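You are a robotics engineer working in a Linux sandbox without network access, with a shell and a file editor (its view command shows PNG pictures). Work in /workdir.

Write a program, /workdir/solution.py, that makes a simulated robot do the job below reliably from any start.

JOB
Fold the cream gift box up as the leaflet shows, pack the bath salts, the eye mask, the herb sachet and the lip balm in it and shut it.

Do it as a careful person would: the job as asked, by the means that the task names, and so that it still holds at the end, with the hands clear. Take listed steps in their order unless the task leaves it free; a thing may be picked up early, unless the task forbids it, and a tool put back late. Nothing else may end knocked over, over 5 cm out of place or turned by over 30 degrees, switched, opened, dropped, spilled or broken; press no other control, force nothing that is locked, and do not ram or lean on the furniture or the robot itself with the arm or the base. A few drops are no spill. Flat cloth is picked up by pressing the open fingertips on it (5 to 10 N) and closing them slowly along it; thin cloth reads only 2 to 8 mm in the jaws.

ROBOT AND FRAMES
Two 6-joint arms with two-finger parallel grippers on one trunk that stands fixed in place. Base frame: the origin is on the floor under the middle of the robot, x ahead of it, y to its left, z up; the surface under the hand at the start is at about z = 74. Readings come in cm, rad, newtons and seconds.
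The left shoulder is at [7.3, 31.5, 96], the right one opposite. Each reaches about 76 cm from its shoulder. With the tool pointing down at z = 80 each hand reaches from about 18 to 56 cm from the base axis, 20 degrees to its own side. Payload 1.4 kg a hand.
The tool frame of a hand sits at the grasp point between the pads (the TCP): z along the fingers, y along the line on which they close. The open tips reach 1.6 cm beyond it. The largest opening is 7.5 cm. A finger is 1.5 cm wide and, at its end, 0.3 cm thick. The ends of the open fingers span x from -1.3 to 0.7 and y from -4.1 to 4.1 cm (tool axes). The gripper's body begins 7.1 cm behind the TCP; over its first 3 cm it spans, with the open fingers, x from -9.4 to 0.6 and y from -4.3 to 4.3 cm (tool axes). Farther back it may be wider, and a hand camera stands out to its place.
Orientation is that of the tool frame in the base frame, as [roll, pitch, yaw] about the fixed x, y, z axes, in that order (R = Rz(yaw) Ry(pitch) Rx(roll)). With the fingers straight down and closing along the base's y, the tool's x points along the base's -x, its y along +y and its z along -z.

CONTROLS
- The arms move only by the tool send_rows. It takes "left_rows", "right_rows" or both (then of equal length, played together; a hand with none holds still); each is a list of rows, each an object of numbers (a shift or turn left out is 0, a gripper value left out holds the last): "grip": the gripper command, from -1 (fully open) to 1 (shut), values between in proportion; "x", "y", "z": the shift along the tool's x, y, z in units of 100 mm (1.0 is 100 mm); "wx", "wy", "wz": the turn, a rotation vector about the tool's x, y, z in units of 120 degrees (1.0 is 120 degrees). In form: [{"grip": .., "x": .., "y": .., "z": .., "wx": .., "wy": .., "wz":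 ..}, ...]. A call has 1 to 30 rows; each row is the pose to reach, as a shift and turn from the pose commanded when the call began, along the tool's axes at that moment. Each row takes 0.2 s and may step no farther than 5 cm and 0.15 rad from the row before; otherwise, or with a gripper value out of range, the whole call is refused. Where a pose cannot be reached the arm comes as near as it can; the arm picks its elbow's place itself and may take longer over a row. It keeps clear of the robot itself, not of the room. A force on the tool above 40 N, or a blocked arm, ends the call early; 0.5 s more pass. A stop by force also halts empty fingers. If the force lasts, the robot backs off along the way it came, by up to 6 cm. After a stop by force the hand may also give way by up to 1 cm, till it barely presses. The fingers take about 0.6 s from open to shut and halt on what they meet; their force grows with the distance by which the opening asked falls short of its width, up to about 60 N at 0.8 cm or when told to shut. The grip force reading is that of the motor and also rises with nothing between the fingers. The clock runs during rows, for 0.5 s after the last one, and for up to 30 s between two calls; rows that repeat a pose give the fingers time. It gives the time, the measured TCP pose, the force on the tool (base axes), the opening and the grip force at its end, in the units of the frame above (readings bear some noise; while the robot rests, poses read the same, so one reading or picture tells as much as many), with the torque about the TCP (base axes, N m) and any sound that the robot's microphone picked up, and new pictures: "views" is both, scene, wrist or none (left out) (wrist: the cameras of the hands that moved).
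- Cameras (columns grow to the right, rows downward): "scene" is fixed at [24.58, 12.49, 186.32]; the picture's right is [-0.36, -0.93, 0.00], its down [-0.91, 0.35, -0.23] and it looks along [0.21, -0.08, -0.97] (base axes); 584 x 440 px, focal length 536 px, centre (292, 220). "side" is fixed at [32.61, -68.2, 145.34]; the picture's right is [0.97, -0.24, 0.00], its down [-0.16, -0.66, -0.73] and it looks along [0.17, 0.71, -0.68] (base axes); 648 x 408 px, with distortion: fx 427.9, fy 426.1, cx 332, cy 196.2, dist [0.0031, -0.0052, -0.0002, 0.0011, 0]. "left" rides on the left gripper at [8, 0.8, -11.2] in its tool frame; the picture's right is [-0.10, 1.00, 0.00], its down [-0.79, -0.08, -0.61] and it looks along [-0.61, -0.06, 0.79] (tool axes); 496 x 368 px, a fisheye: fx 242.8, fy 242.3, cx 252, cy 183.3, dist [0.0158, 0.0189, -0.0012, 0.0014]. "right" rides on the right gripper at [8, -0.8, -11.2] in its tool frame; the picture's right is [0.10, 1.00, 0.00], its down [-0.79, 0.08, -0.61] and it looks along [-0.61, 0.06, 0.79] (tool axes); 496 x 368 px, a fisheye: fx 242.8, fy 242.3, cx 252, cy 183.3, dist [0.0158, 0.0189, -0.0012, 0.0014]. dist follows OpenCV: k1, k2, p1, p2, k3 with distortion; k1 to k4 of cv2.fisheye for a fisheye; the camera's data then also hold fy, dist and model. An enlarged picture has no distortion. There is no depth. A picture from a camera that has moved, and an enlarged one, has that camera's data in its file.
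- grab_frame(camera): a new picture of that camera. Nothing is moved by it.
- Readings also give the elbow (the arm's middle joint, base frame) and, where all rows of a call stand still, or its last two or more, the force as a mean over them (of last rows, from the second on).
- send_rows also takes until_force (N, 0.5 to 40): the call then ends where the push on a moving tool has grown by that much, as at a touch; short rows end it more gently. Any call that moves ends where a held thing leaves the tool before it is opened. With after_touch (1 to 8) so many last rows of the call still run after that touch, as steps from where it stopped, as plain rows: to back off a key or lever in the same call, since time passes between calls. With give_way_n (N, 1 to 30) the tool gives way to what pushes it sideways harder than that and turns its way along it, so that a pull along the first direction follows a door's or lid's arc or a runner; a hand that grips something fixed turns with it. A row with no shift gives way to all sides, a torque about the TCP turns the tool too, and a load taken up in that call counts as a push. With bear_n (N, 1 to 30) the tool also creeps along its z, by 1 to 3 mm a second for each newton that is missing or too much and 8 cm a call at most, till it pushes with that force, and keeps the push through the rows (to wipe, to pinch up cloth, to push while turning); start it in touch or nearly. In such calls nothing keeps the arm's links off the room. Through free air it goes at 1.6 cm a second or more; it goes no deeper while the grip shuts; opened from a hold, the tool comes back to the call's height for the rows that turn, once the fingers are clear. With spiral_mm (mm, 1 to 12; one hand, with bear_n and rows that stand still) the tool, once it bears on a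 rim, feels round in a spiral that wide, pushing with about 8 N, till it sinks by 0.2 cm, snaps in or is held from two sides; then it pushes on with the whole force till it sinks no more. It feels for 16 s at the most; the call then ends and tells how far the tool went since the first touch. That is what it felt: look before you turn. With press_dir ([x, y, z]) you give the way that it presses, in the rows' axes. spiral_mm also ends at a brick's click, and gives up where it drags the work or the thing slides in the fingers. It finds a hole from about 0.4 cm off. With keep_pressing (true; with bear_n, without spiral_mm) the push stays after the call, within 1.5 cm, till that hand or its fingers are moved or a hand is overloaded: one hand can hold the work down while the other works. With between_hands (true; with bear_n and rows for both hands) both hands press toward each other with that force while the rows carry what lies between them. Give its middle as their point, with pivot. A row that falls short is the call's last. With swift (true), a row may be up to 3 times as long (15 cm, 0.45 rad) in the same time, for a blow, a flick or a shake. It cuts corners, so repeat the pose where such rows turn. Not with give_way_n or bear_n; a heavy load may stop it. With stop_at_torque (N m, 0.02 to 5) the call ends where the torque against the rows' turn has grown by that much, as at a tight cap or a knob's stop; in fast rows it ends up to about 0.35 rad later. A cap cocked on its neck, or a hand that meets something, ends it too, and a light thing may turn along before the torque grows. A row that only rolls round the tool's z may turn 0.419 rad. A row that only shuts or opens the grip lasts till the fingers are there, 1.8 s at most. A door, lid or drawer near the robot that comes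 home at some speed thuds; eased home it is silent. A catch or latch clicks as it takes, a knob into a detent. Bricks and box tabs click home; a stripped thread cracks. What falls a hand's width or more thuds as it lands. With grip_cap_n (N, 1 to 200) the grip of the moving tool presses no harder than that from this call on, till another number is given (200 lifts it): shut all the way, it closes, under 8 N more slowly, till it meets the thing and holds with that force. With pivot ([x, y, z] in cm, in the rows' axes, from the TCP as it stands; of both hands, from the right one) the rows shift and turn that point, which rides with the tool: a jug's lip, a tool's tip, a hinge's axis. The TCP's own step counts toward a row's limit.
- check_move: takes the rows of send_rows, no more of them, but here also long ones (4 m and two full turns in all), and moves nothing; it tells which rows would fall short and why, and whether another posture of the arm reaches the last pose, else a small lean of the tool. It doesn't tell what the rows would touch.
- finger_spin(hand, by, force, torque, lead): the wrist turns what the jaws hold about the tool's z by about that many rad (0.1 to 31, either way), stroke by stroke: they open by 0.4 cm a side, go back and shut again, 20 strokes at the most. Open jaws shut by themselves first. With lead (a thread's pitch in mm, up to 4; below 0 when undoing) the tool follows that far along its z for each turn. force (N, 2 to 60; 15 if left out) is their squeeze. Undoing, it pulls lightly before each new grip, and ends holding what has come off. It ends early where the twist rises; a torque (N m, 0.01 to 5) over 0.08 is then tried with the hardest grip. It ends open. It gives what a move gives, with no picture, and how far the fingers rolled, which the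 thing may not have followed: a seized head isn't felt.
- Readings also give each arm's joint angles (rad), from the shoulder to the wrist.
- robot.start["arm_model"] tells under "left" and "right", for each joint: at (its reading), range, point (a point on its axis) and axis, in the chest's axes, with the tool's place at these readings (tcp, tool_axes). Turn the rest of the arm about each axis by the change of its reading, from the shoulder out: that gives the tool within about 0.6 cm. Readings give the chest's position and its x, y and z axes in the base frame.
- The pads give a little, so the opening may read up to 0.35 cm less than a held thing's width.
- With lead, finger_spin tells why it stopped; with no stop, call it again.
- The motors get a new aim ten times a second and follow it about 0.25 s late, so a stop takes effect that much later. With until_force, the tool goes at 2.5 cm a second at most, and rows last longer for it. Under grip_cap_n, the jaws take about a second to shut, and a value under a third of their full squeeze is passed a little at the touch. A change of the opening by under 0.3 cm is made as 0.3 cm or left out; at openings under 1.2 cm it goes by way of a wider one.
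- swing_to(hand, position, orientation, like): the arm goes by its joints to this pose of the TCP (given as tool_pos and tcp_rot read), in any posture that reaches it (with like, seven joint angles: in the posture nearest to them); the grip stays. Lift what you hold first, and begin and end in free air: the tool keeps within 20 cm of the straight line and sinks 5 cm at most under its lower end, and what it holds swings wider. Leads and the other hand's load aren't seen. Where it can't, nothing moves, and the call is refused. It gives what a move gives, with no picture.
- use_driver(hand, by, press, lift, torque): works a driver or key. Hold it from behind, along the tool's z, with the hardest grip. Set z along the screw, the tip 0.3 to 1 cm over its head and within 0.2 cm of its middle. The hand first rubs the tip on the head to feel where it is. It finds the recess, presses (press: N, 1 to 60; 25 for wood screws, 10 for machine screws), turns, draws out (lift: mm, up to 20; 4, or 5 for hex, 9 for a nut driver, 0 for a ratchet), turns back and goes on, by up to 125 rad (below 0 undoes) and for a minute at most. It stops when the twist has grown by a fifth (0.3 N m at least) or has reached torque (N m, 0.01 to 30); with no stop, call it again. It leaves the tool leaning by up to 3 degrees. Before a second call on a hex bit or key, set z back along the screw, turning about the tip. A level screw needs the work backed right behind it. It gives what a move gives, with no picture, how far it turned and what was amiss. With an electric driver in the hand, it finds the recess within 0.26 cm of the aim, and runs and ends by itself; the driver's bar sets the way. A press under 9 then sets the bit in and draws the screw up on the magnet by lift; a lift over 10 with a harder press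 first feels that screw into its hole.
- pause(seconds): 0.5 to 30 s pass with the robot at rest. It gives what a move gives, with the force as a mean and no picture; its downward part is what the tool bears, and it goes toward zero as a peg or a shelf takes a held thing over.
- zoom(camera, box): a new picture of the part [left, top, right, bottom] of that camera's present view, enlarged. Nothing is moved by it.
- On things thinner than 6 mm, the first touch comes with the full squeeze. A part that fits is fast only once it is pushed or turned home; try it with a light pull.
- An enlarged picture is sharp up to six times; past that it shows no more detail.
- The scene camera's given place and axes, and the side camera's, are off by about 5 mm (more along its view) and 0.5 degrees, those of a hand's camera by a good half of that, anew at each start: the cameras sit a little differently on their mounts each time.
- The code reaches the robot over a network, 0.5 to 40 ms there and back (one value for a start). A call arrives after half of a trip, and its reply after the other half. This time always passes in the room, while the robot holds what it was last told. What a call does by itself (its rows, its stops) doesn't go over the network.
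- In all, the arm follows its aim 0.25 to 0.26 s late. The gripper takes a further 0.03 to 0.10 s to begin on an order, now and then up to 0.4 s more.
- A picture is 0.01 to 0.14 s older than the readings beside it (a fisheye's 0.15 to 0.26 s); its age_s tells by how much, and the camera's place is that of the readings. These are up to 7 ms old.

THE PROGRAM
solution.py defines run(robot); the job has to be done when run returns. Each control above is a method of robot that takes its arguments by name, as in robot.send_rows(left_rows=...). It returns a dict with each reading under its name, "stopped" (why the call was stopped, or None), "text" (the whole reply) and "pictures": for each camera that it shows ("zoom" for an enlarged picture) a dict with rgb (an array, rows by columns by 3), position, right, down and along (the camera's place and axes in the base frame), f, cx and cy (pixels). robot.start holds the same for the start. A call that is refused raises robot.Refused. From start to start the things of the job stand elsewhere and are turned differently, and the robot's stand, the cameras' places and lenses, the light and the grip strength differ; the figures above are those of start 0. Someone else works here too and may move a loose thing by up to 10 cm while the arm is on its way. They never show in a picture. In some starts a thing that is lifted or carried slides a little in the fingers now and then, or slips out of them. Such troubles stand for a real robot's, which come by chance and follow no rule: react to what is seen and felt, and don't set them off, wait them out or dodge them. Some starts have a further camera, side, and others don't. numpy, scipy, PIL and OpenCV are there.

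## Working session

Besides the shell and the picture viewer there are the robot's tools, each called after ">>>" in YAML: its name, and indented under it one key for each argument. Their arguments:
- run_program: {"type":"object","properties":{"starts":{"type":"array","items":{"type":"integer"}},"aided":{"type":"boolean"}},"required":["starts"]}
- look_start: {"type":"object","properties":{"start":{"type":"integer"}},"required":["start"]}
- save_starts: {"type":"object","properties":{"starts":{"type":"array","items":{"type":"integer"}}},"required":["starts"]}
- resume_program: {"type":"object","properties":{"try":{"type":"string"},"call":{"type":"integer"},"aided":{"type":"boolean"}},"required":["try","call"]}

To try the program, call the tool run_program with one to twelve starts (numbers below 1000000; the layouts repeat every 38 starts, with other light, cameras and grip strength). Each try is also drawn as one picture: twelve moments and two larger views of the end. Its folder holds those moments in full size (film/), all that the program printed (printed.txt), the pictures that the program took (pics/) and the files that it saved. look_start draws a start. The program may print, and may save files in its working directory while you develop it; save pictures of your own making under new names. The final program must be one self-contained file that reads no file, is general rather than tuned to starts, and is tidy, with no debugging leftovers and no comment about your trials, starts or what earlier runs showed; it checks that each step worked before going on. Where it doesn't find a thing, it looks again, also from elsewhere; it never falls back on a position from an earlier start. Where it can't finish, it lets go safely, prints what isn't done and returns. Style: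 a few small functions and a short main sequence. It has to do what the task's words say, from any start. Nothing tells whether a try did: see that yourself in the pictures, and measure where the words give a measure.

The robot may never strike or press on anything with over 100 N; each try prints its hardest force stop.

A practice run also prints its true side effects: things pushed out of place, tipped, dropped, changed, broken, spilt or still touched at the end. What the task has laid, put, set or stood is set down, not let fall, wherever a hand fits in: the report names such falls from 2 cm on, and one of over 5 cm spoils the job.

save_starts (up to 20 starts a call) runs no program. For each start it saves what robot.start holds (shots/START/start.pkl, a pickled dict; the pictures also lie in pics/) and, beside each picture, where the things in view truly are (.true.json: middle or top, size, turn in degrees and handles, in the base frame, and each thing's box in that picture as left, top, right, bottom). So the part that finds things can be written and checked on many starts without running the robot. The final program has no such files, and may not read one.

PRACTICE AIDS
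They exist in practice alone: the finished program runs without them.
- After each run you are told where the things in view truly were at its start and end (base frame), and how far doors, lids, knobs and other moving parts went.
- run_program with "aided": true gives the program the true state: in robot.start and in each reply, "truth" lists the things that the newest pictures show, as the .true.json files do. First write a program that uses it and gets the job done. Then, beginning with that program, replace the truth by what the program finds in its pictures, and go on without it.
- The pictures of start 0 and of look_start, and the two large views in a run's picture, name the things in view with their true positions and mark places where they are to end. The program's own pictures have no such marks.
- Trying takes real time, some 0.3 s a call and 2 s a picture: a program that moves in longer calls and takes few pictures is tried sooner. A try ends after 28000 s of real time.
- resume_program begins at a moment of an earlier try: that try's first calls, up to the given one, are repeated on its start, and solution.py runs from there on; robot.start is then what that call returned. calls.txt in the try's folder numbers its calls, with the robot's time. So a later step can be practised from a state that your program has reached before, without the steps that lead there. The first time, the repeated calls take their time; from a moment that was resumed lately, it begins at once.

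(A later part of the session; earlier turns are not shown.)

```bash
cd /workdir; cat src/fold.py
```

```text
# ---------------------------------------------------------------- folding by pushing

Flap = namedtuple("Flap", "shares out end spots force")
FLAPS = {   # how a bend is shared among its creases, the way out, its free end, places along that, the push against it (N)
    "side+": Flap({"side+": 1.0}, np.array([1, 0, 0]), 13.5, (-3, 0, 3), 11.0),
    "side-": Flap({"side-": 1.0}, np.array([-1, 0, 0]), 13.5, (-3, 0, 3), 11.0),
    "front": Flap({"front": 0.62, "top": 0.2, "inner": 0.18}, np.array([0, -1, 0]), 18.08, (0,), 5.0),
}
# Where the box is best placed for each part of the work: x, y and its turn.
FOR_WALLS, FOR_WINGS, FOR_LID = (37, -12, 175), (42, -9, 140), (38, -10, 165)
FOR_PACKING, FOR_SHUTTING = (35, -4, 160), (38, -17, 185)
OVERHANG_FROM = 27  # with the table's edge so far off, the near side can stick out over it
TAPER = 14.0        # degrees between a finger's back and the tool's axis
OVERBEND = 140      # a little past the most that a crease bends; only so it stays near a right angle
HEEL = np.array([-10.4, 0, -7.9])      # the corner of the gripper's body, from the fingertips
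ATTEMPTS = 9
SIDES = ("side+", "side-")
LATCHED = {"front": 90, "top": 77, "inner": 102, "front ear+": 90, "front ear-": 90, "side+": 88.5, "side-": 88.5}
CREEP = 4.0         # seconds for which a bend is held


def stages(*stops, by):
    """Evenly spaced rows of numbers through the stops; none changes by more than `by` at a time."""
    rows = [np.array(stops[0], float)]
    for a, b in zip(stops, stops[1:]):
        rows += list(np.linspace(a, b, int(np.abs(np.subtract(b, a)).max() / by) + 2)[1:])
    return rows


def crease_moment(angle, rest):
    """N cm that a crease takes at an angle, coming from the one at which it rests."""
    return 0.55 * np.clip(angle - rest, 0, 0.36 * angle + 6.4)


def flap_step(flap, option, now, angles, roll, depth, squeeze=0.0):
    """Shut fingers, rolled inward, with their back on a flap's free end and their tips `depth` past it."""
    spot, camera, pitch = option
    along, last = cross(flap.out, UP), list(flap.shares)[-1]
    panel = folded(angles)[last]
    axes = panel[:3, :3] @ np.column_stack([along, flap.out, UP])
    R = turn(along, roll) @ turn(flap.out, pitch) @ frame(-UP, camera * along)
    down = turn(along, roll + TAPER) @ -UP
    past = down if down @ axes[:, 2] < 0 else -axes[:, 1]
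    tip = carry(panel, flap.end * flap.out + spot * along) + depth * past + 0.2 * turn(along, roll) @ flap.out
    return Step(rigid(R, tip), 0.0, angles, axes, crease_moment(angles[last], now[last]) / 4.0, squeeze)


def bend(flap, angles):
    return sum(angles[name] for name in flap.shares)


def bent(flap, now, total):
    """A flap's angles when it is bent on from the present ones to that total."""
    return {name: now[name] + share * (total - bend(flap, now)) for name, share in flap.shares.items()}


def end_height(flap, angles):
    return carry(folded(angles)[list(flap.shares)[-1]], flap.end * flap.out)[2]


def prise_steps(flap, option, now):
    """A flap that lies flat rises by friction on its edge, so long as the finger's back overhangs it."""
    rows = stages((0, 0), (22, 15), (35, 18), by=3.3)
    return [flap_step(flap, option, now, bent(flap, now, a), roll, 0, flap.force) for a, roll in rows]


def side_steps(flap, option, now, depth):
    start = bend(flap, now)
    squeeze = np.interp(start, (15, 35), (8.0, 2.0))
    rows = stages((start, -10, depth, squeeze), (max(45, start + 5), -10, depth, 0.75 * squeeze), by=7)[:-1]
    rows += stages(rows.pop(), (max(75, start + 8), 0, 1.3, 2.0), (90, 0, 1.6, 0.0), (OVERBEND, 0, 1.4, 0.0), by=12)
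    steps = [flap_step(flap, option, now, bent(flap, now, a), *more) for a, *more in rows]
    return steps + [steps[-1]._replace(load=steps[-1].load + 2)]


def front_steps(flap, option, now, depth):
    rows = stages((now["front"], 1, -12, depth, 4.0), (max(48, now["front"] + 5), 6, -12, depth, 2.0), (84, 8, -15, 1.3, 0.0), by=10)
    return [flap_step(flap, option, now, dict(front=front, top=top, inner=top), *more) for front, top, *more in rows]


def roll_steps(flap, option, now, depth):
    """One of the open fingers carries the inner wall over the ears and tucks it in; the other comes to back the front wall."""
    hook, steps = now["top"] + now["inner"], []
    stops = [(bend(flap, now), now["front"], now["top"], 2.0, -15, -14.5), (84 + hook, 76, now["top"] + 2, 2.0, -26, -10.2)]
    stops += [stop for stop in ((162, 81, 3, 1.8, -35, -8.9), (171, 88, 4, 1.6, -32, -8.3), (185, 85, 5, 1.6, -23, -8.8), (197, 85, 8, 1.6, -15, -9.2),
                                (236, 85, 30, 1.6, 0, -9.5)) if stop[0] > 88 + hook]
    for a, front, top, depth, roll, behind in stages(*stops, by=12):
        step = flap_step(flap, option, now, dict(front=front, top=top, inner=a - front - top), roll, depth)
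        closing = turn(cross(flap.out, UP), roll) @ flap.out
        width = np.clip((behind - step.pose[1, 3]) / closing[1], 1.3, 6.0) if a > 85 + hook else 4.2
        step = step._replace(pose=shifted(step.pose, closing * width / 2), width=width)
        if a > 178:
            steps.append(step._replace(axes=-np.eye(3), load=np.interp(a, (160, 200, 230), (2, 6, 8))))
        else:
            steps.append(step._replace(axes=turn([-1, 0, 0], front) @ np.diag([-1, -1, 1]), load=(front - now["front"]) / 30,
                                       squeeze=np.interp(a, (150, 170), (0.7, 1.8))))
    R, x = steps[-1].pose[:3, :3], steps[-1].pose[0, 3]
    return steps + [Step(rigid(R, [x, -7.45, z - (R @ HEEL)[2]]), 1.05, LATCHED) for z in (5.15, 10.0)]


def flap_options(flap):
    return [((pitch / 25) ** 2 + abs(spot) / 40, (spot, camera, pitch))
            for spot, camera, pitch in product(flap.spots, (1, -1), (0, -12, 12, -24, 24, -33, 33))]


def engage(work, arm, step):
    """Brings the fingertips to a flap's end, by way of the table if they belong on it. Returns how far off they read."""
    out = work.turned(unit(cross(UP, step.axes[:, 0])))
    travel(work, arm, shifted(work.belief.box @ step.pose, 1.2 * out + 1.2 * UP), step.width)
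    aim(work, arm)
    start, down = work.belief.box @ step.pose, np.zeros(3)
    if step.pose[2, 3] > 0.3 or work.on_table(step.pose[:3, 3]) < 0:
        arm.move(shifted(start, 1.0 * out), pace=0.5)
        arm.settle(0.2)
    else:
        down = -4 * UP
        arm.move(shifted(start, 0.9 * out - 0.2 * UP), pace=0.3, push=down / 2)
        start[2, 3] = arm.pose[2, 3]
    if step.squeeze > 5:
        arm.move(start, pace=0.25, push=-5 * out + down)
        arm.follow([arm.wanted] * 4, push=-step.squeeze * out + down)
    work.note(arm, step, arm.pose[:3, 3] - (work.belief.box @ step.pose)[:3, 3])
    return np.clip(arm.pose[:3, 3] - (work.belief.box @ step.pose)[:3, 3], -0.7, 0.7) * (step.squeeze > 5)


def prise(work, arm, steps):
    """Tells whether the flap came up; the gap that it then leaves is too small to be seen."""
    lifted = sweep(work, arm, steps[1:], engage(work, arm, steps[0]))
    if lifted:
        work.robot.pause(seconds=CREEP)
    arm.shift(2.0 * work.turned(unit(cross(UP, steps[0].axes[:, 0]))), pace=0.5)
    return lifted


def push_over(work, arm, steps, back):
    """Pushes a flap along the steps, holds it there, and goes back with it till it has sprung back."""
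    offset = engage(work, arm, steps[0])
    if sweep(work, arm, steps[1:], offset):
        work.robot.pause(seconds=CREEP)
        arm.move(*[shifted(work.belief.box @ step.pose, offset) for step in back], pace=1.2)
    arm.move(at_height(arm.goal, max(TABLE + 6.5, arm.goal[2, 3] + 2.5)), pace=1.5)


def raise_side(work, arm, steps):
    back = [step for step in steps[::-1] if sum(step.angles.values()) > 60]
    push_over(work, arm, steps, back + [back[-1]._replace(pose=shifted(back[-1].pose, -back[-1].axes[:, 2]))])


def raise_front(work, arm, steps):
    push_over(work, arm, steps, [steps[-1]._replace(pose=shifted(steps[-1].pose, [0, -5, 0]))])


def roll_over(work, arm, steps):
    """In the end the gripper's body presses on the wall's top while the jaws knead the inner wall, till both tabs click."""
    sweep(work, arm, steps[1:-2], engage(work, arm, steps[0]))
    pose, clicks = steps[-2].pose, arm.clicks + 2
    heel = wrench(-UP, work.turned(0.8 * pose[:3, :3] @ HEEL))
    arm.move(work.belief.box @ pose, pace=0.12, push=10 * heel, width=(arm.width, 1.05), hold=2)
    for force, width in product((20, 20, 21, 22, 23, 24, 24), (0.6, 1.6)):
        if arm.clicks < clicks and arm.lack[2] > -2:
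            arm.follow([arm.wanted] * 5, push=force * heel, width=width)
            work.note(arm, steps[-1], arm.force)
    if arm.clicks >= clicks:
        work.expected = {}
        for name, angle in LATCHED.items():
            work.belief.assume(name, angle, 0.2)
    arm.follow([arm.wanted] * 4, width=3.0)
    arm.move(work.belief.box @ steps[-1].pose, width=(3.0, 6.8))


def fold_flap(work, name, make_steps, perform, outcome, least, start=None, may_prise=False, ways=None, also=()):
    """Folds a flap up from the table, with the other hand pressing the floor down, till it stays bent by the least angle.
    start() opens a gap under it."""
    flap, failed = FLAPS[name], []
    spots = [(cross([*spot, 0], flap.out)[2] ** 2 / 8 + (spot @ flap.out[:2] - 2) ** 2 / 60, spot) for spot in FLOOR]

    def gap(option):
        """The room under the flap's end; a fingertip can't stand on the table close to its edge."""
        height, behind = end_height(flap, work.belief.angles), work.on_table(flap.end * flap.out + option[0] * cross(flap.out, UP))
        return 1.3 if behind < -2.0 else min(height, 1.3) if behind > 2.0 or height > 0.8 else -1.0

    @lru_cache(None)
    def keys(option, room):
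        now = work.belief.angles
        steps = make_steps(flap, option, now if room > 0.3 else bent(flap, now, 10), max(room, 0.8))
        first = steps[0] if room > 0.3 else prise_steps(flap, option, now)[0]
        lifted = [] if room > 0.3 else prise_steps(flap, option, now)[-1:]
        return steps[-1:] + steps[-3::-3] + [first, first._replace(pose=shifted(first.pose, 1.2 * (flap.out + UP)))] + lifted

    def plan():
        options = [(cost + failed.count(option), option) for cost, option in ways or flap_options(flap) if gap(option) > (-1 if may_prise else 0.3)]
        return share_out(work, options, lambda option: keys(option, gap(option)), (*flap.shares, *also), partial(choose_pin, spots))

    for attempt in range(ATTEMPTS):
        if bend(flap, work.belief.angles) > least - attempt:
            return
        if start:
            start()
        keys.cache_clear()
        arm, option, pin = with_room(work, FOR_WALLS, plan)
        pin_down(work, arm.partner, pin)
        brace(work, 0.5 * flap.force * flap.out)
        if gap(option) > 0.3:
            work.expected = outcome
            perform(work, arm, make_steps(flap, option, work.belief.angles, gap(option)))
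            look(work, arm)
        elif prise(work, arm, prise_steps(flap, option, work.belief.angles)):
            work.belief.assume(name, 9.0, 0.2)
            continue
        failed.append(option)
        if work.belief.angles[name] < 22:
            work.belief.assume(name, 0.0, 0.2)
    raise Trouble(f"the {name} doesn't stay up")


# ---------------------------------------------------------------- folding by gripping and turning

def grip_step(name, angles, middle, approach, camera, width=0.0):
    """Jaws on a panel's two faces: they come along `approach` and are centred on a point of the blank."""
    R = frame(approach, camera * cross(UP, approach))
    return Step(folded(angles)[name] @ rigid(R, np.array([*middle, CARD / 2]) + R @ [0.9, 0, 1.3]), width, angles)


def wall_hold(name, angle, spot, slant, camera):
    s = PANELS[name][2][0]
    return grip_step(name, {name: angle}, (s * 11.8, spot), turn(UP, slant) @ [-s, 0, 0], camera)


def drawn_back(step):
    return step._replace(pose=step.pose @ rigid(np.eye(3), -3.8 * UP), width=max(step.width, 2.5))


def twist_steps(name, now, middle, approach, camera, early, *stops, lifts=(0, 0, 0)):
    """Open jaws come over a panel, turned `early` degrees ahead of it, shut, take it through the stops and leave it.
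    lifts: the upward force (N) at each stop."""
    start = {key: now[key] for key in stops[-1]}
    over = grip_step(name, start, middle, approach, camera, 3.0 + early / 10)
    ahead = grip_step(name, {**start, name: start[name] + early}, middle, approach, camera)
    pad = rigid(np.eye(3), [-0.9, 0, -1.3])
    over = over._replace(pose=rigid(ahead.pose[:3, :3], (over.pose @ pad)[:3, 3]) @ inverse(pad))
    rows = stages(*[[lift, *(stop[key] for key in start)] for lift, stop in zip((0, *lifts), (ahead.angles, *stops))], by=7)
    steps = [grip_step(name, dict(zip(start, row)), middle, approach, camera)._replace(load=lift) for lift, *row in rows]
    return [drawn_back(over), over, *steps, drawn_back(steps[-1])]


def rest_after(angle):
    return 0.64 * (angle - 12)


def peaks(steps, names):
    """The steps at which these creases are bent most."""
    return sorted({int(np.argmax([step.angles[name] for step in steps])) for name in names})


def twist(work, arm, names, steps):
    """Plays such steps, and waits where a crease is bent most."""
    travel(work, arm, work.belief.box @ steps[0].pose, steps[0].width)
    aim(work, arm)
    work.expected = {**steps[-1].angles, **{name: 0.9 * rest_after(max(step.angles[name] for step in steps)) for name in names}}
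    poses, reached = [work.belief.box @ step.pose for step in steps], 2
    arm.move(poses[0])
    arm.settle(0.2)
    arm.move(poses[1], pace=1.2)
    arm.move(poses[2], pace=0.5, width=(steps[1].width, 0), hold=3)
    work.note(arm, steps[2], np.zeros(3))
    for peak in peaks(steps, names):
        arm.move(*poses[reached + 1:peak + 1], pace=2.0, push=steps[peak].load * UP)
        work.robot.pause(seconds=CREEP)
        work.note(arm, steps[peak], np.zeros(3))
        reached = peak
    if steps[0].base == "floor":
        arm.move(*poses[reached + 1:-1], pace=2.0)
    else:
        arm.move(*poses[reached + 1:-2], pace=2.0)
        let_go(work)
        arm.move(poses[-2], pace=1.0)
    arm.grip(steps[-1].width, hold=1)
    arm.move(poses[-1], pace=1.5)


def fold_by_twist(work, names, options, make_steps, touching, spots, liked, least):
    @lru_cache(None)
    def keys(option):
        steps = make_steps(work.belief.angles, *option)
        return [steps[k] for k in (*peaks(steps, names), 0, 1, -1, *range(4, max(peaks(steps, names)) - 1, 3))]

    for attempt in range(5):
        if work.belief.angles[names[0]] > least - 2 * attempt:
            return
        keys.cache_clear()
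        arm, option, pin = with_room(work, liked, lambda: share_out(work, options, keys, touching, spots and partial(choose_pin, spots)))
        pin_down(work, arm.partner, pin) if spots else stand_back(work, arm.partner)
        twist(work, arm, names, make_steps(work.belief.angles, *option))
        look(work, arm)
    raise Trouble(f"the {names[0]} doesn't stay folded")


def fold_ear(work, name):
    side, (s, e) = PANELS[name][0], np.sign(PANELS[name][3][0])

    def make_steps(now, camera, early, slant, end):
        return twist_steps(name, now, (s * 12.0, e * 11.1), turn(UP, slant) @ [-s, 0, 0], camera, early,
                           {side: 87, name: now[name] + early + 10}, {side: 87, name: end}, {side: 84, name: rest_after(end) + 4})

    options = [((early / 35) ** 2 + (slant / 20) ** 2 + (155 - end) / 10, (camera, early, slant, end)) for camera, early, slant, end
               in product((1, -1), (0, 15, 30, 42), (0, -10, 10, -20, 20), (155, 145, 115))
               if rest_after(end) > work.belief.angles[name] + 5]
    spots = [(0.0, spot) for spot in [*product((-4, 0, 4), (-4, 4)), (0, 0), *product((-4, 0, 4), (-15.5, 17, 23))]]
    fold_by_twist(work, [name], options, make_steps, (name, side), spots, FOR_WALLS, 79)


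def crease_front(work):
    """Turns the inner wall over while the front wall leans out; a mere push would bend the front wall too far."""
    def make_steps(now, camera, spot, slant, front, end):
        return twist_steps("inner", now, (spot, -16.7), turn(UP, slant) @ [0, 1, 0], camera, 10,
                           {"front": front, "top": 10, "inner": end}, {"front": 42, "top": 2, "inner": rest_after(end)}, lifts=(-5, 0))

    options = [((slant / 30) ** 2 + abs(spot) / 20 + (125 - end) / 12 + (35 - front) / 30, (camera, spot, slant, front, end))
               for camera, spot, slant, front, end in product((1, -1), (0, -2, 2), (0, -15, 15, -30, 30), (35, 22, 12), (125, 112, 100))]
    fold_by_twist(work, ["inner"], options, make_steps, ("inner", "top"), None, FOR_WALLS, 50)


def raise_back(work):
    """Lifts the lid by its far end, which starts its crease, and then pulls the back wall upright."""
    def make_steps(now, camera, early, spot, slant):
        return twist_steps("flap", now, (spot, 30.6), turn(UP, slant) @ [0, -1, 0], camera, early, {"back": 22, "lid": 66, "flap": 12},
                           {"back": 88, "lid": 18, "flap": 0}, {"back": 42, "lid": 24, "flap": 10}, lifts=(0, 5, 0))

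    options = [(((early - 30) / 25) ** 2 + (slant / 30) ** 2 + abs(spot) / 20, (camera, early, spot, slant))
               for camera, early, spot, slant in product((1, -1), (0, 20, 30, 42), (0, -3, 3), (0, -15, 15, -30, 30))]
    fold_by_twist(work, ["back", "lid"], options, make_steps, ("flap", "lid"), ON_FLOOR, FOR_LID, 32)


def fold_wing(work, name):
    """A wing passes inside the side wall only if it stands square. The tuck flap gives way to the hand."""
    s = np.sign(PANELS[name][2][0])

    def make_steps(now, early, slant):
        held = {"back": now["back"], "lid": now["lid"]}
        return twist_steps(name, now, (s * 11.8, 25.1), turn(UP, -s * slant) @ [0, -1, 0], -s, early,
                           {**held, "flap": -30, name: 155}, {**held, "flap": 0, name: 92})

    options = [((early / 35) ** 2 + ((slant - 26) / 15) ** 2, (early, slant)) for early, slant in product((0, 15, 30, 42), (20, 27, 38))]
    fold_by_twist(work, [name], options, make_steps, (name, "lid", "flap"), ON_FLOOR, FOR_WINGS, 83)


def fold_tuck(work):
    def make_steps(now, camera, early, spot, slant, back):
        return twist_steps("flap", now, (spot, 30.6), turn(UP, slant) @ [0, -1, 0], camera, early,
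                           {"back": back, "lid": back - 18, "flap": OVERBEND}, {"back": back + 14, "lid": back, "flap": rest_after(OVERBEND)})

    options = [((early / 35) ** 2 + (slant / 30) ** 2 + abs(spot) / 20 + (25 - back) / 5, (camera, early, spot, slant, back))
               for camera, early, spot, slant, back in product((1, -1), (0, 25), (0, -3, 3), (0, -15, 15, -30, 30), (25, 20, 15))]
    fold_by_twist(work, ["flap"], options, make_steps, ("flap", "lid"), ON_FLOOR, FOR_LID, 66)


def tip_floor(work, name, walls):
    """Starts a wall's crease: one hand presses that wall down, the other lifts the floor by a side that is up."""
    at, out = (np.array([*v, 0.0]) for v in PANELS[name][1:3])

    def make_steps(now, wall, spot, slant, camera, end):
        hold = wall_hold(wall, now[wall], spot, slant, camera)
        steps = [hold._replace(pose=inverse(folded({name: a})[name]) @ hold.pose, angles={wall: now[wall], name: a}, base=name)
                 for a, in stages((0,), (end,), (rest_after(end),), by=5)]
        return [drawn_back(steps[0]._replace(width=3.5)), steps[0]._replace(width=3.5), *steps, steps[0], drawn_back(steps[0])]

    options = [(abs(spot + 3 * out[1]) / 10 + (slant / 30) ** 2 + (42 - end) / 10, (wall, spot, slant, camera, end))
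               for wall, spot, slant, camera, end in product(walls, (0, -3, 3), (0, -15, 15, -30, 30), (1, -1), (42, 33))]
    spots = [(abs(along) / 10, (at + 2 * out + along * cross(UP, out))[:2]) for along in (-5, -2.5, 0, 2.5, 5)]
    fold_by_twist(work, [name], options, make_steps, (name, *walls), spots, FOR_WALLS, 9)


# ---------------------------------------------------------------- the leaflet's steps

def fold_sides(work):
    far, near = SIDES if work.turned([1, 0, 0])[0] > 0 else SIDES[::-1]
    fold_flap(work, far, side_steps, raise_side, {far: 81}, 74, may_prise=True)
    fold_flap(work, near, side_steps, raise_side, {near: 81}, 74, partial(tip_floor, work, near, [far]) if work.edge < OVERHANG_FROM else None)


def fold_ears(work):
    for name in ("back ear+", "back ear-", "front ear-", "front ear+"):
        fold_ear(work, name)


def fold_front(work):
    fold_flap(work, "front", front_steps, raise_front, {"front": 45}, 38, partial(tip_floor, work, "front", SIDES))


def roll_front(work):
    ways = [(cost, (spot * camera, camera, -pitch * camera)) for (cost, pitch), spot, camera in product(((0, 25), (1, 20)), (5, 4, 6.3), (1, -1))]
    crease_front(work)
    fold_flap(work, "front", roll_steps, roll_over, {"front": 60, "top": 30, "inner": 70}, 262, ways=ways, also=("front ear+", "front ear-"))


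def fold_back(work):
    tip_floor(work, "back", SIDES)
    raise_back(work)


def fold_lid(work):
    fold_wing(work, "wing+")
    fold_wing(work, "wing-")
    fold_tuck(work)
```

```bash
cd /workdir; cat src/plan.py src/watch.py
```

```text
# ---------------------------------------------------------------- choosing postures and ways

Step = namedtuple("Step", "pose width angles axes load squeeze base", defaults=(np.eye(3), 0.0, 0.0, "floor"))
Step.__doc__ = """A hand's pose in the box frame, its opening, the creases' angles by then, the pushed panel's axes (along
its crease, out from it, into it), the force that it should take, one to keep up towards the crease, and the panel
that lies on the table."""

PIN_FORCE = 24.0
ELBOW_RESERVE = np.array([0, 0, 0.18, 0, 0, 0])
FLOOR = list(product((-5.5, -3, 0, 3, 5.5), (-5, -2.5, 0, 2.5, 5)))
ON_FLOOR = [(0.0, spot) for spot in FLOOR]
LEGS = {(6, 0): 0.0, (2, 0): 0.1, (0, 0): 0.2, (12, 0): 0.2, (0, 8): 0.2}    # a way's ends: cm up, cm back along the tool, and the cost
DETOURS = np.array([[0, -1, 0.3, 0.5, 0, 0], [0, 1, -1.6, 0.6, 0, 0], [0, 0, 0, 0, 0, 3]])    # joints' turns: up, outward, round


class Work:
    """The robot and what it knows of its workplace."""

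    def __init__(self, robot):
        self.robot, self.belief = robot, Belief()
        self.arms = [Arm(robot, hand, self.belief) for hand in SIDE]
        self.arms[0].partner, self.arms[1].partner = self.arms[::-1]
        self.scene, self.tints = None, {}
        self.edge, self.board, self.things = 0.0, None, np.zeros((0, 4))
        self.gifts, self.packed, self.expected = {}, {}, {}
        self.holder, self.caution = None, 0.0

    def panels(self, angles, base="floor"):
        maps = folded({**self.belief.angles, **angles})
        return self.belief.box @ inverse(maps[base]) @ np.array(list(maps.values()))

    def card(self):
        """Points along the panels' edges, in the box frame."""
        return place_points(np.array(list(folded(self.belief.angles).values()))[EDGE_PANEL], EDGE_POINT)[::3]

    def turned(self, vector):
        return self.belief.box[:3, :3] @ vector

    def on_table(self, point):
        """How far behind the table's edge a point of the box frame lies."""
        return carry(self.belief.box, point)[0] - self.edge

    def ground(self, x, y):
        """The height of the board, the box's floor or the table."""
        if self.board is None or np.all(np.abs(carry(inverse(self.board), [x, y, TABLE])) < BOARD / 2):
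            return TABLE + BOARD[2]
        return TABLE + CARD * np.all(np.abs(carry(inverse(self.belief.box), [x, y, TABLE])) < 8)


def bulk(arm):
    """The room that an arm takes up; the robot also keeps the other one clear of where it is aimed."""
    return np.vstack([arm_balls(arm.hand, q, arm.width) for q in (arm.wanted + arm.belief[arm.hand], joints_for(arm.hand, arm.aim))])


def crowding(work, balls, room, panels, touching, others, budget=np.inf):
    """What speaks against an arm's place, for what is near it."""
    gap = min(gaps_to_ledge(room, 1, TRUNK_FRONT, TRUNK_TOP).min() - 0.5, gap_between(balls[:-LINKS], balls[-1:]),
              *(gap_between(room, other) for other in others))
    cost = penalty(gap - work.caution, 1.0, 3.5) + penalty(gap_between(balls, work.things), 0.7, 2.5)
    if cost > budget:
        return np.inf
    gaps, table = gaps_to_panels(balls, panels), gaps_to_ledge(balls, -1, work.edge, TABLE)
    fingers = np.arange(len(balls)) < 2 * len(FINGER)
    gaps[np.resize([name in touching for name in PANELS], len(gaps))] += 0.7 + 0.7 * fingers
    return cost + penalty(min(gaps.min(), (table + fingers).min()), 0.3, 1.3)


def awkward(work, hand, q, width, panels, touching=(), others=(), push=None, budget=np.inf):
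    """What speaks against a posture (infinite if it can't be taken or is over budget), and the room that it takes up."""
    read = q - work.belief[hand]
    sent = read if push is None else read + push @ jacobian(hand, q)[:3] * (1 + FLEX) / STIFFNESS
    margin = np.min([read - JOINT_LOW - ELBOW_RESERVE, JOINT_HIGH - read, sent - JOINT_LOW, JOINT_HIGH - sent + 0.03]
                    / np.array([1, 1, 1.7, 1, 1, 0.8]))
    cost = penalty(margin, 0.04, 0.25)
    if margin < 0.01 or cost > budget:
        return np.inf, None
    balls = arm_balls(hand, q, width)
    room = np.vstack([balls, arm_balls(hand, sent, width)])
    return cost + crowding(work, balls, room, panels, touching, others, budget - cost), room


def stroke_cost(work, arm, steps, touching, others=()):
    """The same for a whole stroke, judged by some of its steps."""
    total, room, postures = 0.0, [], []
    for step in steps:
        postures.append(joints_for(arm.hand, work.belief.box @ step.pose))
        if np.any((postures[-1] < JOINT_LOW) | (postures[-1] > JOINT_HIGH)):
            return np.inf, None
    for step, q in zip(steps, postures):
        push = work.turned(step.axes @ [0, -step.squeeze, step.load]) if step.load else None
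        cost, balls = awkward(work, arm.hand, q, step.width, work.panels(step.angles, step.base), touching, others, push)
        if cost > UNFIT:
            return np.inf, None
        total, room = max(total, cost) + 0.2 * min(total, cost), room + [balls]
    return total, [np.vstack(room)]


def choose_pin(spots, work, arm, steps, others):
    """Where and how a hand best presses the card down, out of the way of a stroke. spots: (cost, (x, y))"""
    panels, side = np.vstack([work.panels(step.angles, step.base) for step in steps]), SIDE[arm.hand]
    options = [(cost + (tilt / 50) ** 2 + abs(camera) / 900, (spot, side * way, tilt, side * way + camera))
               for cost, spot in spots if work.on_table([*spot, 0]) > 2
               for way, tilt, camera in product(range(60, 181, 24), (12, 22, 31, 40), (0, -45, 45, -90, 90, 180))]
    if arm is work.holder:
        here = carry(inverse(work.belief.box), arm.goal[:3, 3])[:2]
        options += [(cost - 1.0, "stay") for cost, spot in spots if np.linalg.norm(here - spot) < 1.5]

    def pose(option):
        return arm.goal if option == "stay" else rigid(lean(*option[1:]), carry(work.belief.box, [*option[0], CARD]))

    best, cost = cheapest(options, lambda option, budget: awkward(work, arm.hand, joints_for(arm.hand, pose(option)), 0, panels,
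                                                                  (), others, -PIN_FORCE * UP, min(budget, UNFIT))[0])
    return None if best in (None, "stay") else inverse(work.belief.box) @ pose(best), cost


def share_out(work, options, keys, touching, choose_help):
    """The cost, the arm that works, its option and the helping hand's pose. keys(option) gives telling steps of the work."""
    best = (np.inf, None, None, None)
    for arm in work.arms:
        left = list(options)
        for _ in range(3):
            option, cost = cheapest(left, lambda option, _: stroke_cost(work, arm, keys(option), touching)[0])
            if cost >= best[0]:
                break
            if not choose_help:
                best = (cost, arm, option, None)
                break
            steps, left = keys(option), [pair for pair in left if pair[1] != option]
            pin, more = choose_help(work, arm.partner, steps, stroke_cost(work, arm, steps, touching)[1])
            best = min(best, (cost + more, arm, option, pin), key=lambda plan: plan[0])
            if more < 1.5:
                break
    return best


def way(arm, pose, leave, arrive, *detour):
    """Joint readings that lead to a pose: straight out, across with a detour, straight in."""
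    def off(end, up, back):
        return shifted(end, up * UP - back * end[:3, 2])

    first, bulge = arm.line(off(arm.goal, *leave), pace=2.0), detour @ DETOURS
    last = [arm.joints(off(pose, *row)) for row in np.linspace(arrive, (0, 0), sum(arrive) // 2 + 1)]
    turns = np.abs(last[0] - first[-1]) + 2 * np.abs(bulge)
    part = np.linspace(0, 1, int((turns / [0.075, 0.075, 0.1, 0.1, 0.12, 0.13]).max()) + 2)[1:-1, None]
    return first + list(first[-1] + part * (last[0] - first[-1]) + np.sin(np.pi * part) * bulge) + last


def travel(work, arm, pose, width=None, may_ask=True):
    """Takes a hand through free air to a pose; the other arm may be asked to make way."""
    panels, others = work.panels({}), [bulk(arm.partner)]
    widths = (arm.width, arm.width if width is None else width)
    ends = np.array([arm.goal[:3, 3], pose[:3, 3]])

    def cost_at(q, opening):
        at_end = np.linalg.norm(ends - arm.true_pose(q)[:3, 3], axis=1).min() < 2.5
        balls = arm_balls(arm.hand, q + work.belief[arm.hand], opening)
        return crowding(work, balls, balls, panels, PANELS if at_end else (), others)

    def cost(option, budget):
        path, highest = way(arm, pose, *option), 0.0
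        slack = np.minimum(path - JOINT_LOW - ELBOW_RESERVE, JOINT_HIGH - path)
        if np.any(slack.min(0) < np.minimum(spare, 0.06) - 0.01):
            return np.inf
        for k in sorted(range(len(path)), key=lambda k: k % 4):
            highest = max(highest, cost_at(path[k], np.interp(k, (0, len(path)), widths)) - anyway)
            if highest >= min(budget, UNFIT):
                return np.inf
        return highest

    postures = (arm.wanted, arm.joints(pose))
    anyway, spare = max(map(cost_at, postures, widths)), np.minimum(postures - JOINT_LOW - ELBOW_RESERVE, JOINT_HIGH - postures).min(0)
    options = product(LEGS, LEGS, (0, 0.15, 0.3, 0.5), (0, 0.25, -0.25), (0, 0.3, -0.3))
    best, _ = cheapest([(LEGS[option[0]] + LEGS[option[1]] + 1.5 * np.abs(option[2:]).sum(), option) for option in options], cost)
    if best:
        arm.follow(way(arm, pose, *best), width=widths if abs(widths[1] - widths[0]) > 0.3 else None)
    elif may_ask and not work.holder:
        park(work, arm.partner, False)
        travel(work, arm, pose, width, False)
    else:
        raise Trouble(f"the {arm.hand} arm finds no clear way")


def park(work, arm, may_ask=True):
    pose = rigid(lean(0, 0, SIDE[arm.hand] * 140), [25, SIDE[arm.hand] * 43, 94])
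    if apart(arm.goal, pose)[0] > 3:
        travel(work, arm, pose, None, may_ask)


def let_go(work):
    """Takes the hand that presses the card down off it."""
    arm, work.holder = work.holder, None
    if arm:
        arm.follow([arm.wanted] * 4)
        arm.shift(1.5 * UP)


def stand_back(work, arm):
    let_go(work)
    park(work, arm)


def pin_down(work, arm, pin):
    """Presses the card down with shut fingers; with no pin given, the hand stays on the present one."""
    if pin is None:
        return
    let_go(work)
    park(work, arm.partner)
    travel(work, arm, work.belief.box @ shifted(pin, 1.5 * UP), 0)
    aim(work, arm)
    arm.move(work.belief.box @ pin, pace=0.5)
    arm.press(-0.7 * PIN_FORCE * UP)
    arm.follow([arm.wanted] * 3, push=arm.push * np.clip(PIN_FORCE / max(arm.force[2], 1), 1.0, 1.6))
    work.holder = arm


def brace(work, force):
    """The pressing hand also pushes that way (box frame), against what is to come."""
    arm = work.holder
    arm.follow([arm.wanted] * 2, push=work.turned(force) + arm.push[2] * UP)


def sweep(work, arm, steps, offset=0.0, most=15.0):
    """Pushes a panel through the steps, adding force for as long as the fingertips lag. Tells whether they stayed on it."""
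    extra, width = np.zeros(3), arm.width
    for step in steps:
        axes = work.turned(step.axes)
        for _ in range(2):
            force = extra + axes @ [0, -step.squeeze, step.load]
            arm.move(shifted(work.belief.box @ step.pose, offset), push=force / max(1.0, np.linalg.norm(force) / most),
                     pace=np.interp(step.squeeze, (3, 6, 10), (0.6, 0.3, 0.15)),
                     width=None if abs(step.width - width) < 0.3 else (width, step.width))
            width, (_, out, into) = step.width, arm.lack @ axes
            work.note(arm, step, force @ axes)
            if step.squeeze > 3.5 and out > 1.3 or not step.width and into < -2.8:
                return False
            lag = axes @ [0, 0 if step.squeeze else out, max(into, 0)]
            extra = 0.75 * extra + 2.5 * lag / max(1.0, np.linalg.norm(lag) / 1.2)
            if np.linalg.norm(lag) < 0.9:
                break
    return True


def withdraw(work):
    """Both hands let go, draw back and go to their parking places."""
    arms, work.holder = sorted(work.arms, key=lambda arm: arm is work.holder), None
    for arm in arms:
        with suppress(Trouble):
            arm.follow([arm.q] * 3, width=2.5 if 0.1 < arm.width < 2.2 else None)
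            if arm.goal[2, 3] < TABLE + 12:
                arm.move(arm.goal @ rigid(np.eye(3), -3 * UP), pace=1.0)
    for arm in arms + arms[:1]:
        arm.relax()
        with suppress(Trouble):
            park(work, arm, False)


def persist(work, job):
    """Does a job; after a mishap the hands withdraw, and it is taken up again with a fresh look and more room."""
    for work.caution in (0.0, 0.5, 1.0):
        try:
            return job(work)
        except Trouble as trouble:
            print("Taking it up again:", trouble)
            withdraw(work)
            look(work)
    job(work)


# ---------------------------------------------------------------- keeping track by the cameras

def seen(work, pic, arm=None):
    blockers = np.vstack([arm_balls(each.hand, each.q + work.belief[each.hand], each.width) for each in work.arms])
    return View(work.belief, pic, arm, blockers, work.tints.get(arm and arm.hand, 0.0), work.edge)


def hand_view(work, arm):
    """A picture from a hand's camera; the joints' offsets differ a little from posture to posture."""
    work.belief.doubt(arm.hand, 0.004)
    return seen(work, work.robot.grab_frame(camera=arm.hand)["pictures"][arm.hand], arm)


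def box_view(work):
    """The scene camera's picture, enlarged round the box."""
    pic, points = work.scene, carry(work.belief.box, work.card())
    middle, size = (points.min(0) + points.max(0)) / 2, 2 * np.array([pic["cx"], pic["cy"]])
    part = size * min(1.0, (np.ptp(points, axis=0).max() / 2 + 26) * pic["f"] / np.linalg.norm(middle - pic["position"]) / size[1])
    corner = np.clip(pixels(pic, carry(inverse(camera_pose(pic)), middle)) - part / 2, 0, size - part)
    return seen(work, work.robot.zoom(camera="scene", box=[int(v) for v in (*corner, *(corner + part))])["pictures"]["zoom"])


def locate(work, views):
    """Fits the box to pictures, and searches the first one if it isn't where it was. Returns how far it has moved."""
    belief = work.belief
    belief.doubt("box", [0.2, 0.2, 0, 0.015])
    (x, y, _, yaw), was, before = belief["box"], belief.box, (belief.x.copy(), belief.P.copy())
    share = np.mean([fit_box(view) for view in views])
    if share < 0.55:
        unmoved, (belief.x, belief.P), near = (belief.x, belief.P), before, np.arange(-12, 13, 2)
        belief.assume("box", find_box(views[0], x + near, y + near, np.degrees(yaw) + np.arange(-30, 31, 10)), [1.0, 1.0, 0.05, 0.06])
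        if np.mean([fit_box(view) for view in views]) < share + 0.1:
            belief.x, belief.P = unmoved
    return np.dot(apart(was, belief.box), (1, 12))


def aim(work, arm):
    """Corrects where a hand is taken to be beside the box, by a picture from where it stands."""
    if locate(work, [box_view(work), hand_view(work, arm)]) > 2.5:
        raise Trouble("the box has been moved")


def look(work, arm=None):
    """Finds where the box is, and how far the creases that were worked on, or are amiss, have come."""
    views, expected, work.expected = [box_view(work)] + ([hand_view(work, arm)] if arm else []), work.expected, {}
    work.belief.doubt("creases", 1.0)
    for name, angle in expected.items():
        work.belief.assume(name, angle, 60.0)
    locate(work, views)
    amiss = [name for name, support in zip(CREASES, sum(view.support for view in views)) if support < -10]
    expected = {**{name: work.belief.angles[name] for name in amiss}, **expected}
    if expected:
        read_creases(work.belief, views, expected)
        locate(work, views)


def calibrate(work, arm):
    """Three pictures of the flat blank tell the joints' offsets and the hand camera's place."""
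    side = SIDE[arm.hand]
    for spot, towards, tilt, camera, width in (((0, 0, 14), 140, 15, 160, OPEN), ((4, 2, 7), 120, 35, 120, 0), ((-5, 2, 7), 70, 20, 70, 0)):
        places = np.linspace(work.belief["box"][:3] + np.multiply(spot, [1, side, 1]), [32, side * 10, TABLE + 12], 9)
        pose, _ = cheapest([(k / 3, rigid(lean(side * towards, tilt, side * camera), place)) for k, place in enumerate(places)],
                           lambda pose, _: awkward(work, arm.hand, joints_for(arm.hand, pose), OPEN, work.panels({}))[0])
        travel(work, arm, pose, width)
        work.robot.pause(seconds=0.5)
        view = hand_view(work, arm)
        fit_fingertips(view)
        locate(work, [box_view(work), view])
    park(work, arm)


def table_views(work):
    """Pictures of the table: the scene camera's, then the hands' from one place after another."""
    withdraw(work)
    yield seen(work, work.robot.grab_frame(camera="scene")["pictures"]["scene"])
    for arm, (x, y, camera) in product(work.arms, ((33, 22, 180), (40, 30, 135), (30, 0, 150))):
        with suppress(Trouble):
            travel(work, arm, rigid(lean(180, 10, SIDE[arm.hand] * camera), [x, SIDE[arm.hand] * y, TABLE + 20]), OPEN)
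        yield hand_view(work, arm)


def seek_gifts(work, names):
    for view in table_views(work):
        found = {name: find_gift(view, name, work.ground) for name in names}
        work.gifts.update({name: place for name, place in found.items() if place is not None})
        names = [name for name in names if found[name] is None]
        if not names:
            return
    raise Trouble(f"the {names[0]} isn't to be found")


def see_gift(work, view, name):
    """Brings a gift's place up to date, and tells how far off it was."""
    was, place = work.gifts[name], find_gift(view, name, work.ground)
    if place is None:
        seek_gifts(work, [name])
        return np.inf
    work.gifts[name] = np.array([*place[:3], was[3] + (place[3] - was[3] + np.pi / 2) % np.pi - np.pi / 2])
    return np.linalg.norm((work.gifts[name] - was) * [1, 1, 1, 3])


def survey(work):
    """Finds the table's edge and colour, the leaflet and the blank in the pictures from the start."""
    pictures = work.robot.start["pictures"]
    work.scene = pictures["scene"]
    work.edge = table_edge(seen(work, work.scene))
    for arm in (None, *work.arms):
        work.tints[arm and arm.hand] = table_tint(seen(work, pictures[arm.hand if arm else "scene"], arm), work.edge)
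    view = seen(work, work.scene)
    work.things = find_leaflet(view, work.edge)
    work.belief.assume("box", find_box(view, work.edge + np.arange(3, 40, 3), range(-45, 20, 3), range(0, 360, 15)), SPREAD["box"])
    fit_box(view)


def get_ready(work):
    for arm in work.arms:
        park(work, arm)
    for arm in work.arms:
        calibrate(work, arm)
    seek_gifts(work, list(GIFTS))
    row = np.array(list(work.gifts.values()))[:, :2]
    along = np.linalg.svd(row - row.mean(0))[2][0]
    work.board = placed([*row.mean(0), TABLE, np.arctan2(-along[0], along[1])])
    balls = carry(work.board, plane(np.linspace(-4.5, 4.5, 4), np.linspace(-13, 13, 11), BOARD[2]).reshape(-1, 3))
    work.things = np.vstack([work.things, np.pad(balls, ((0, 0), (0, 1)), constant_values=2.0)])
```

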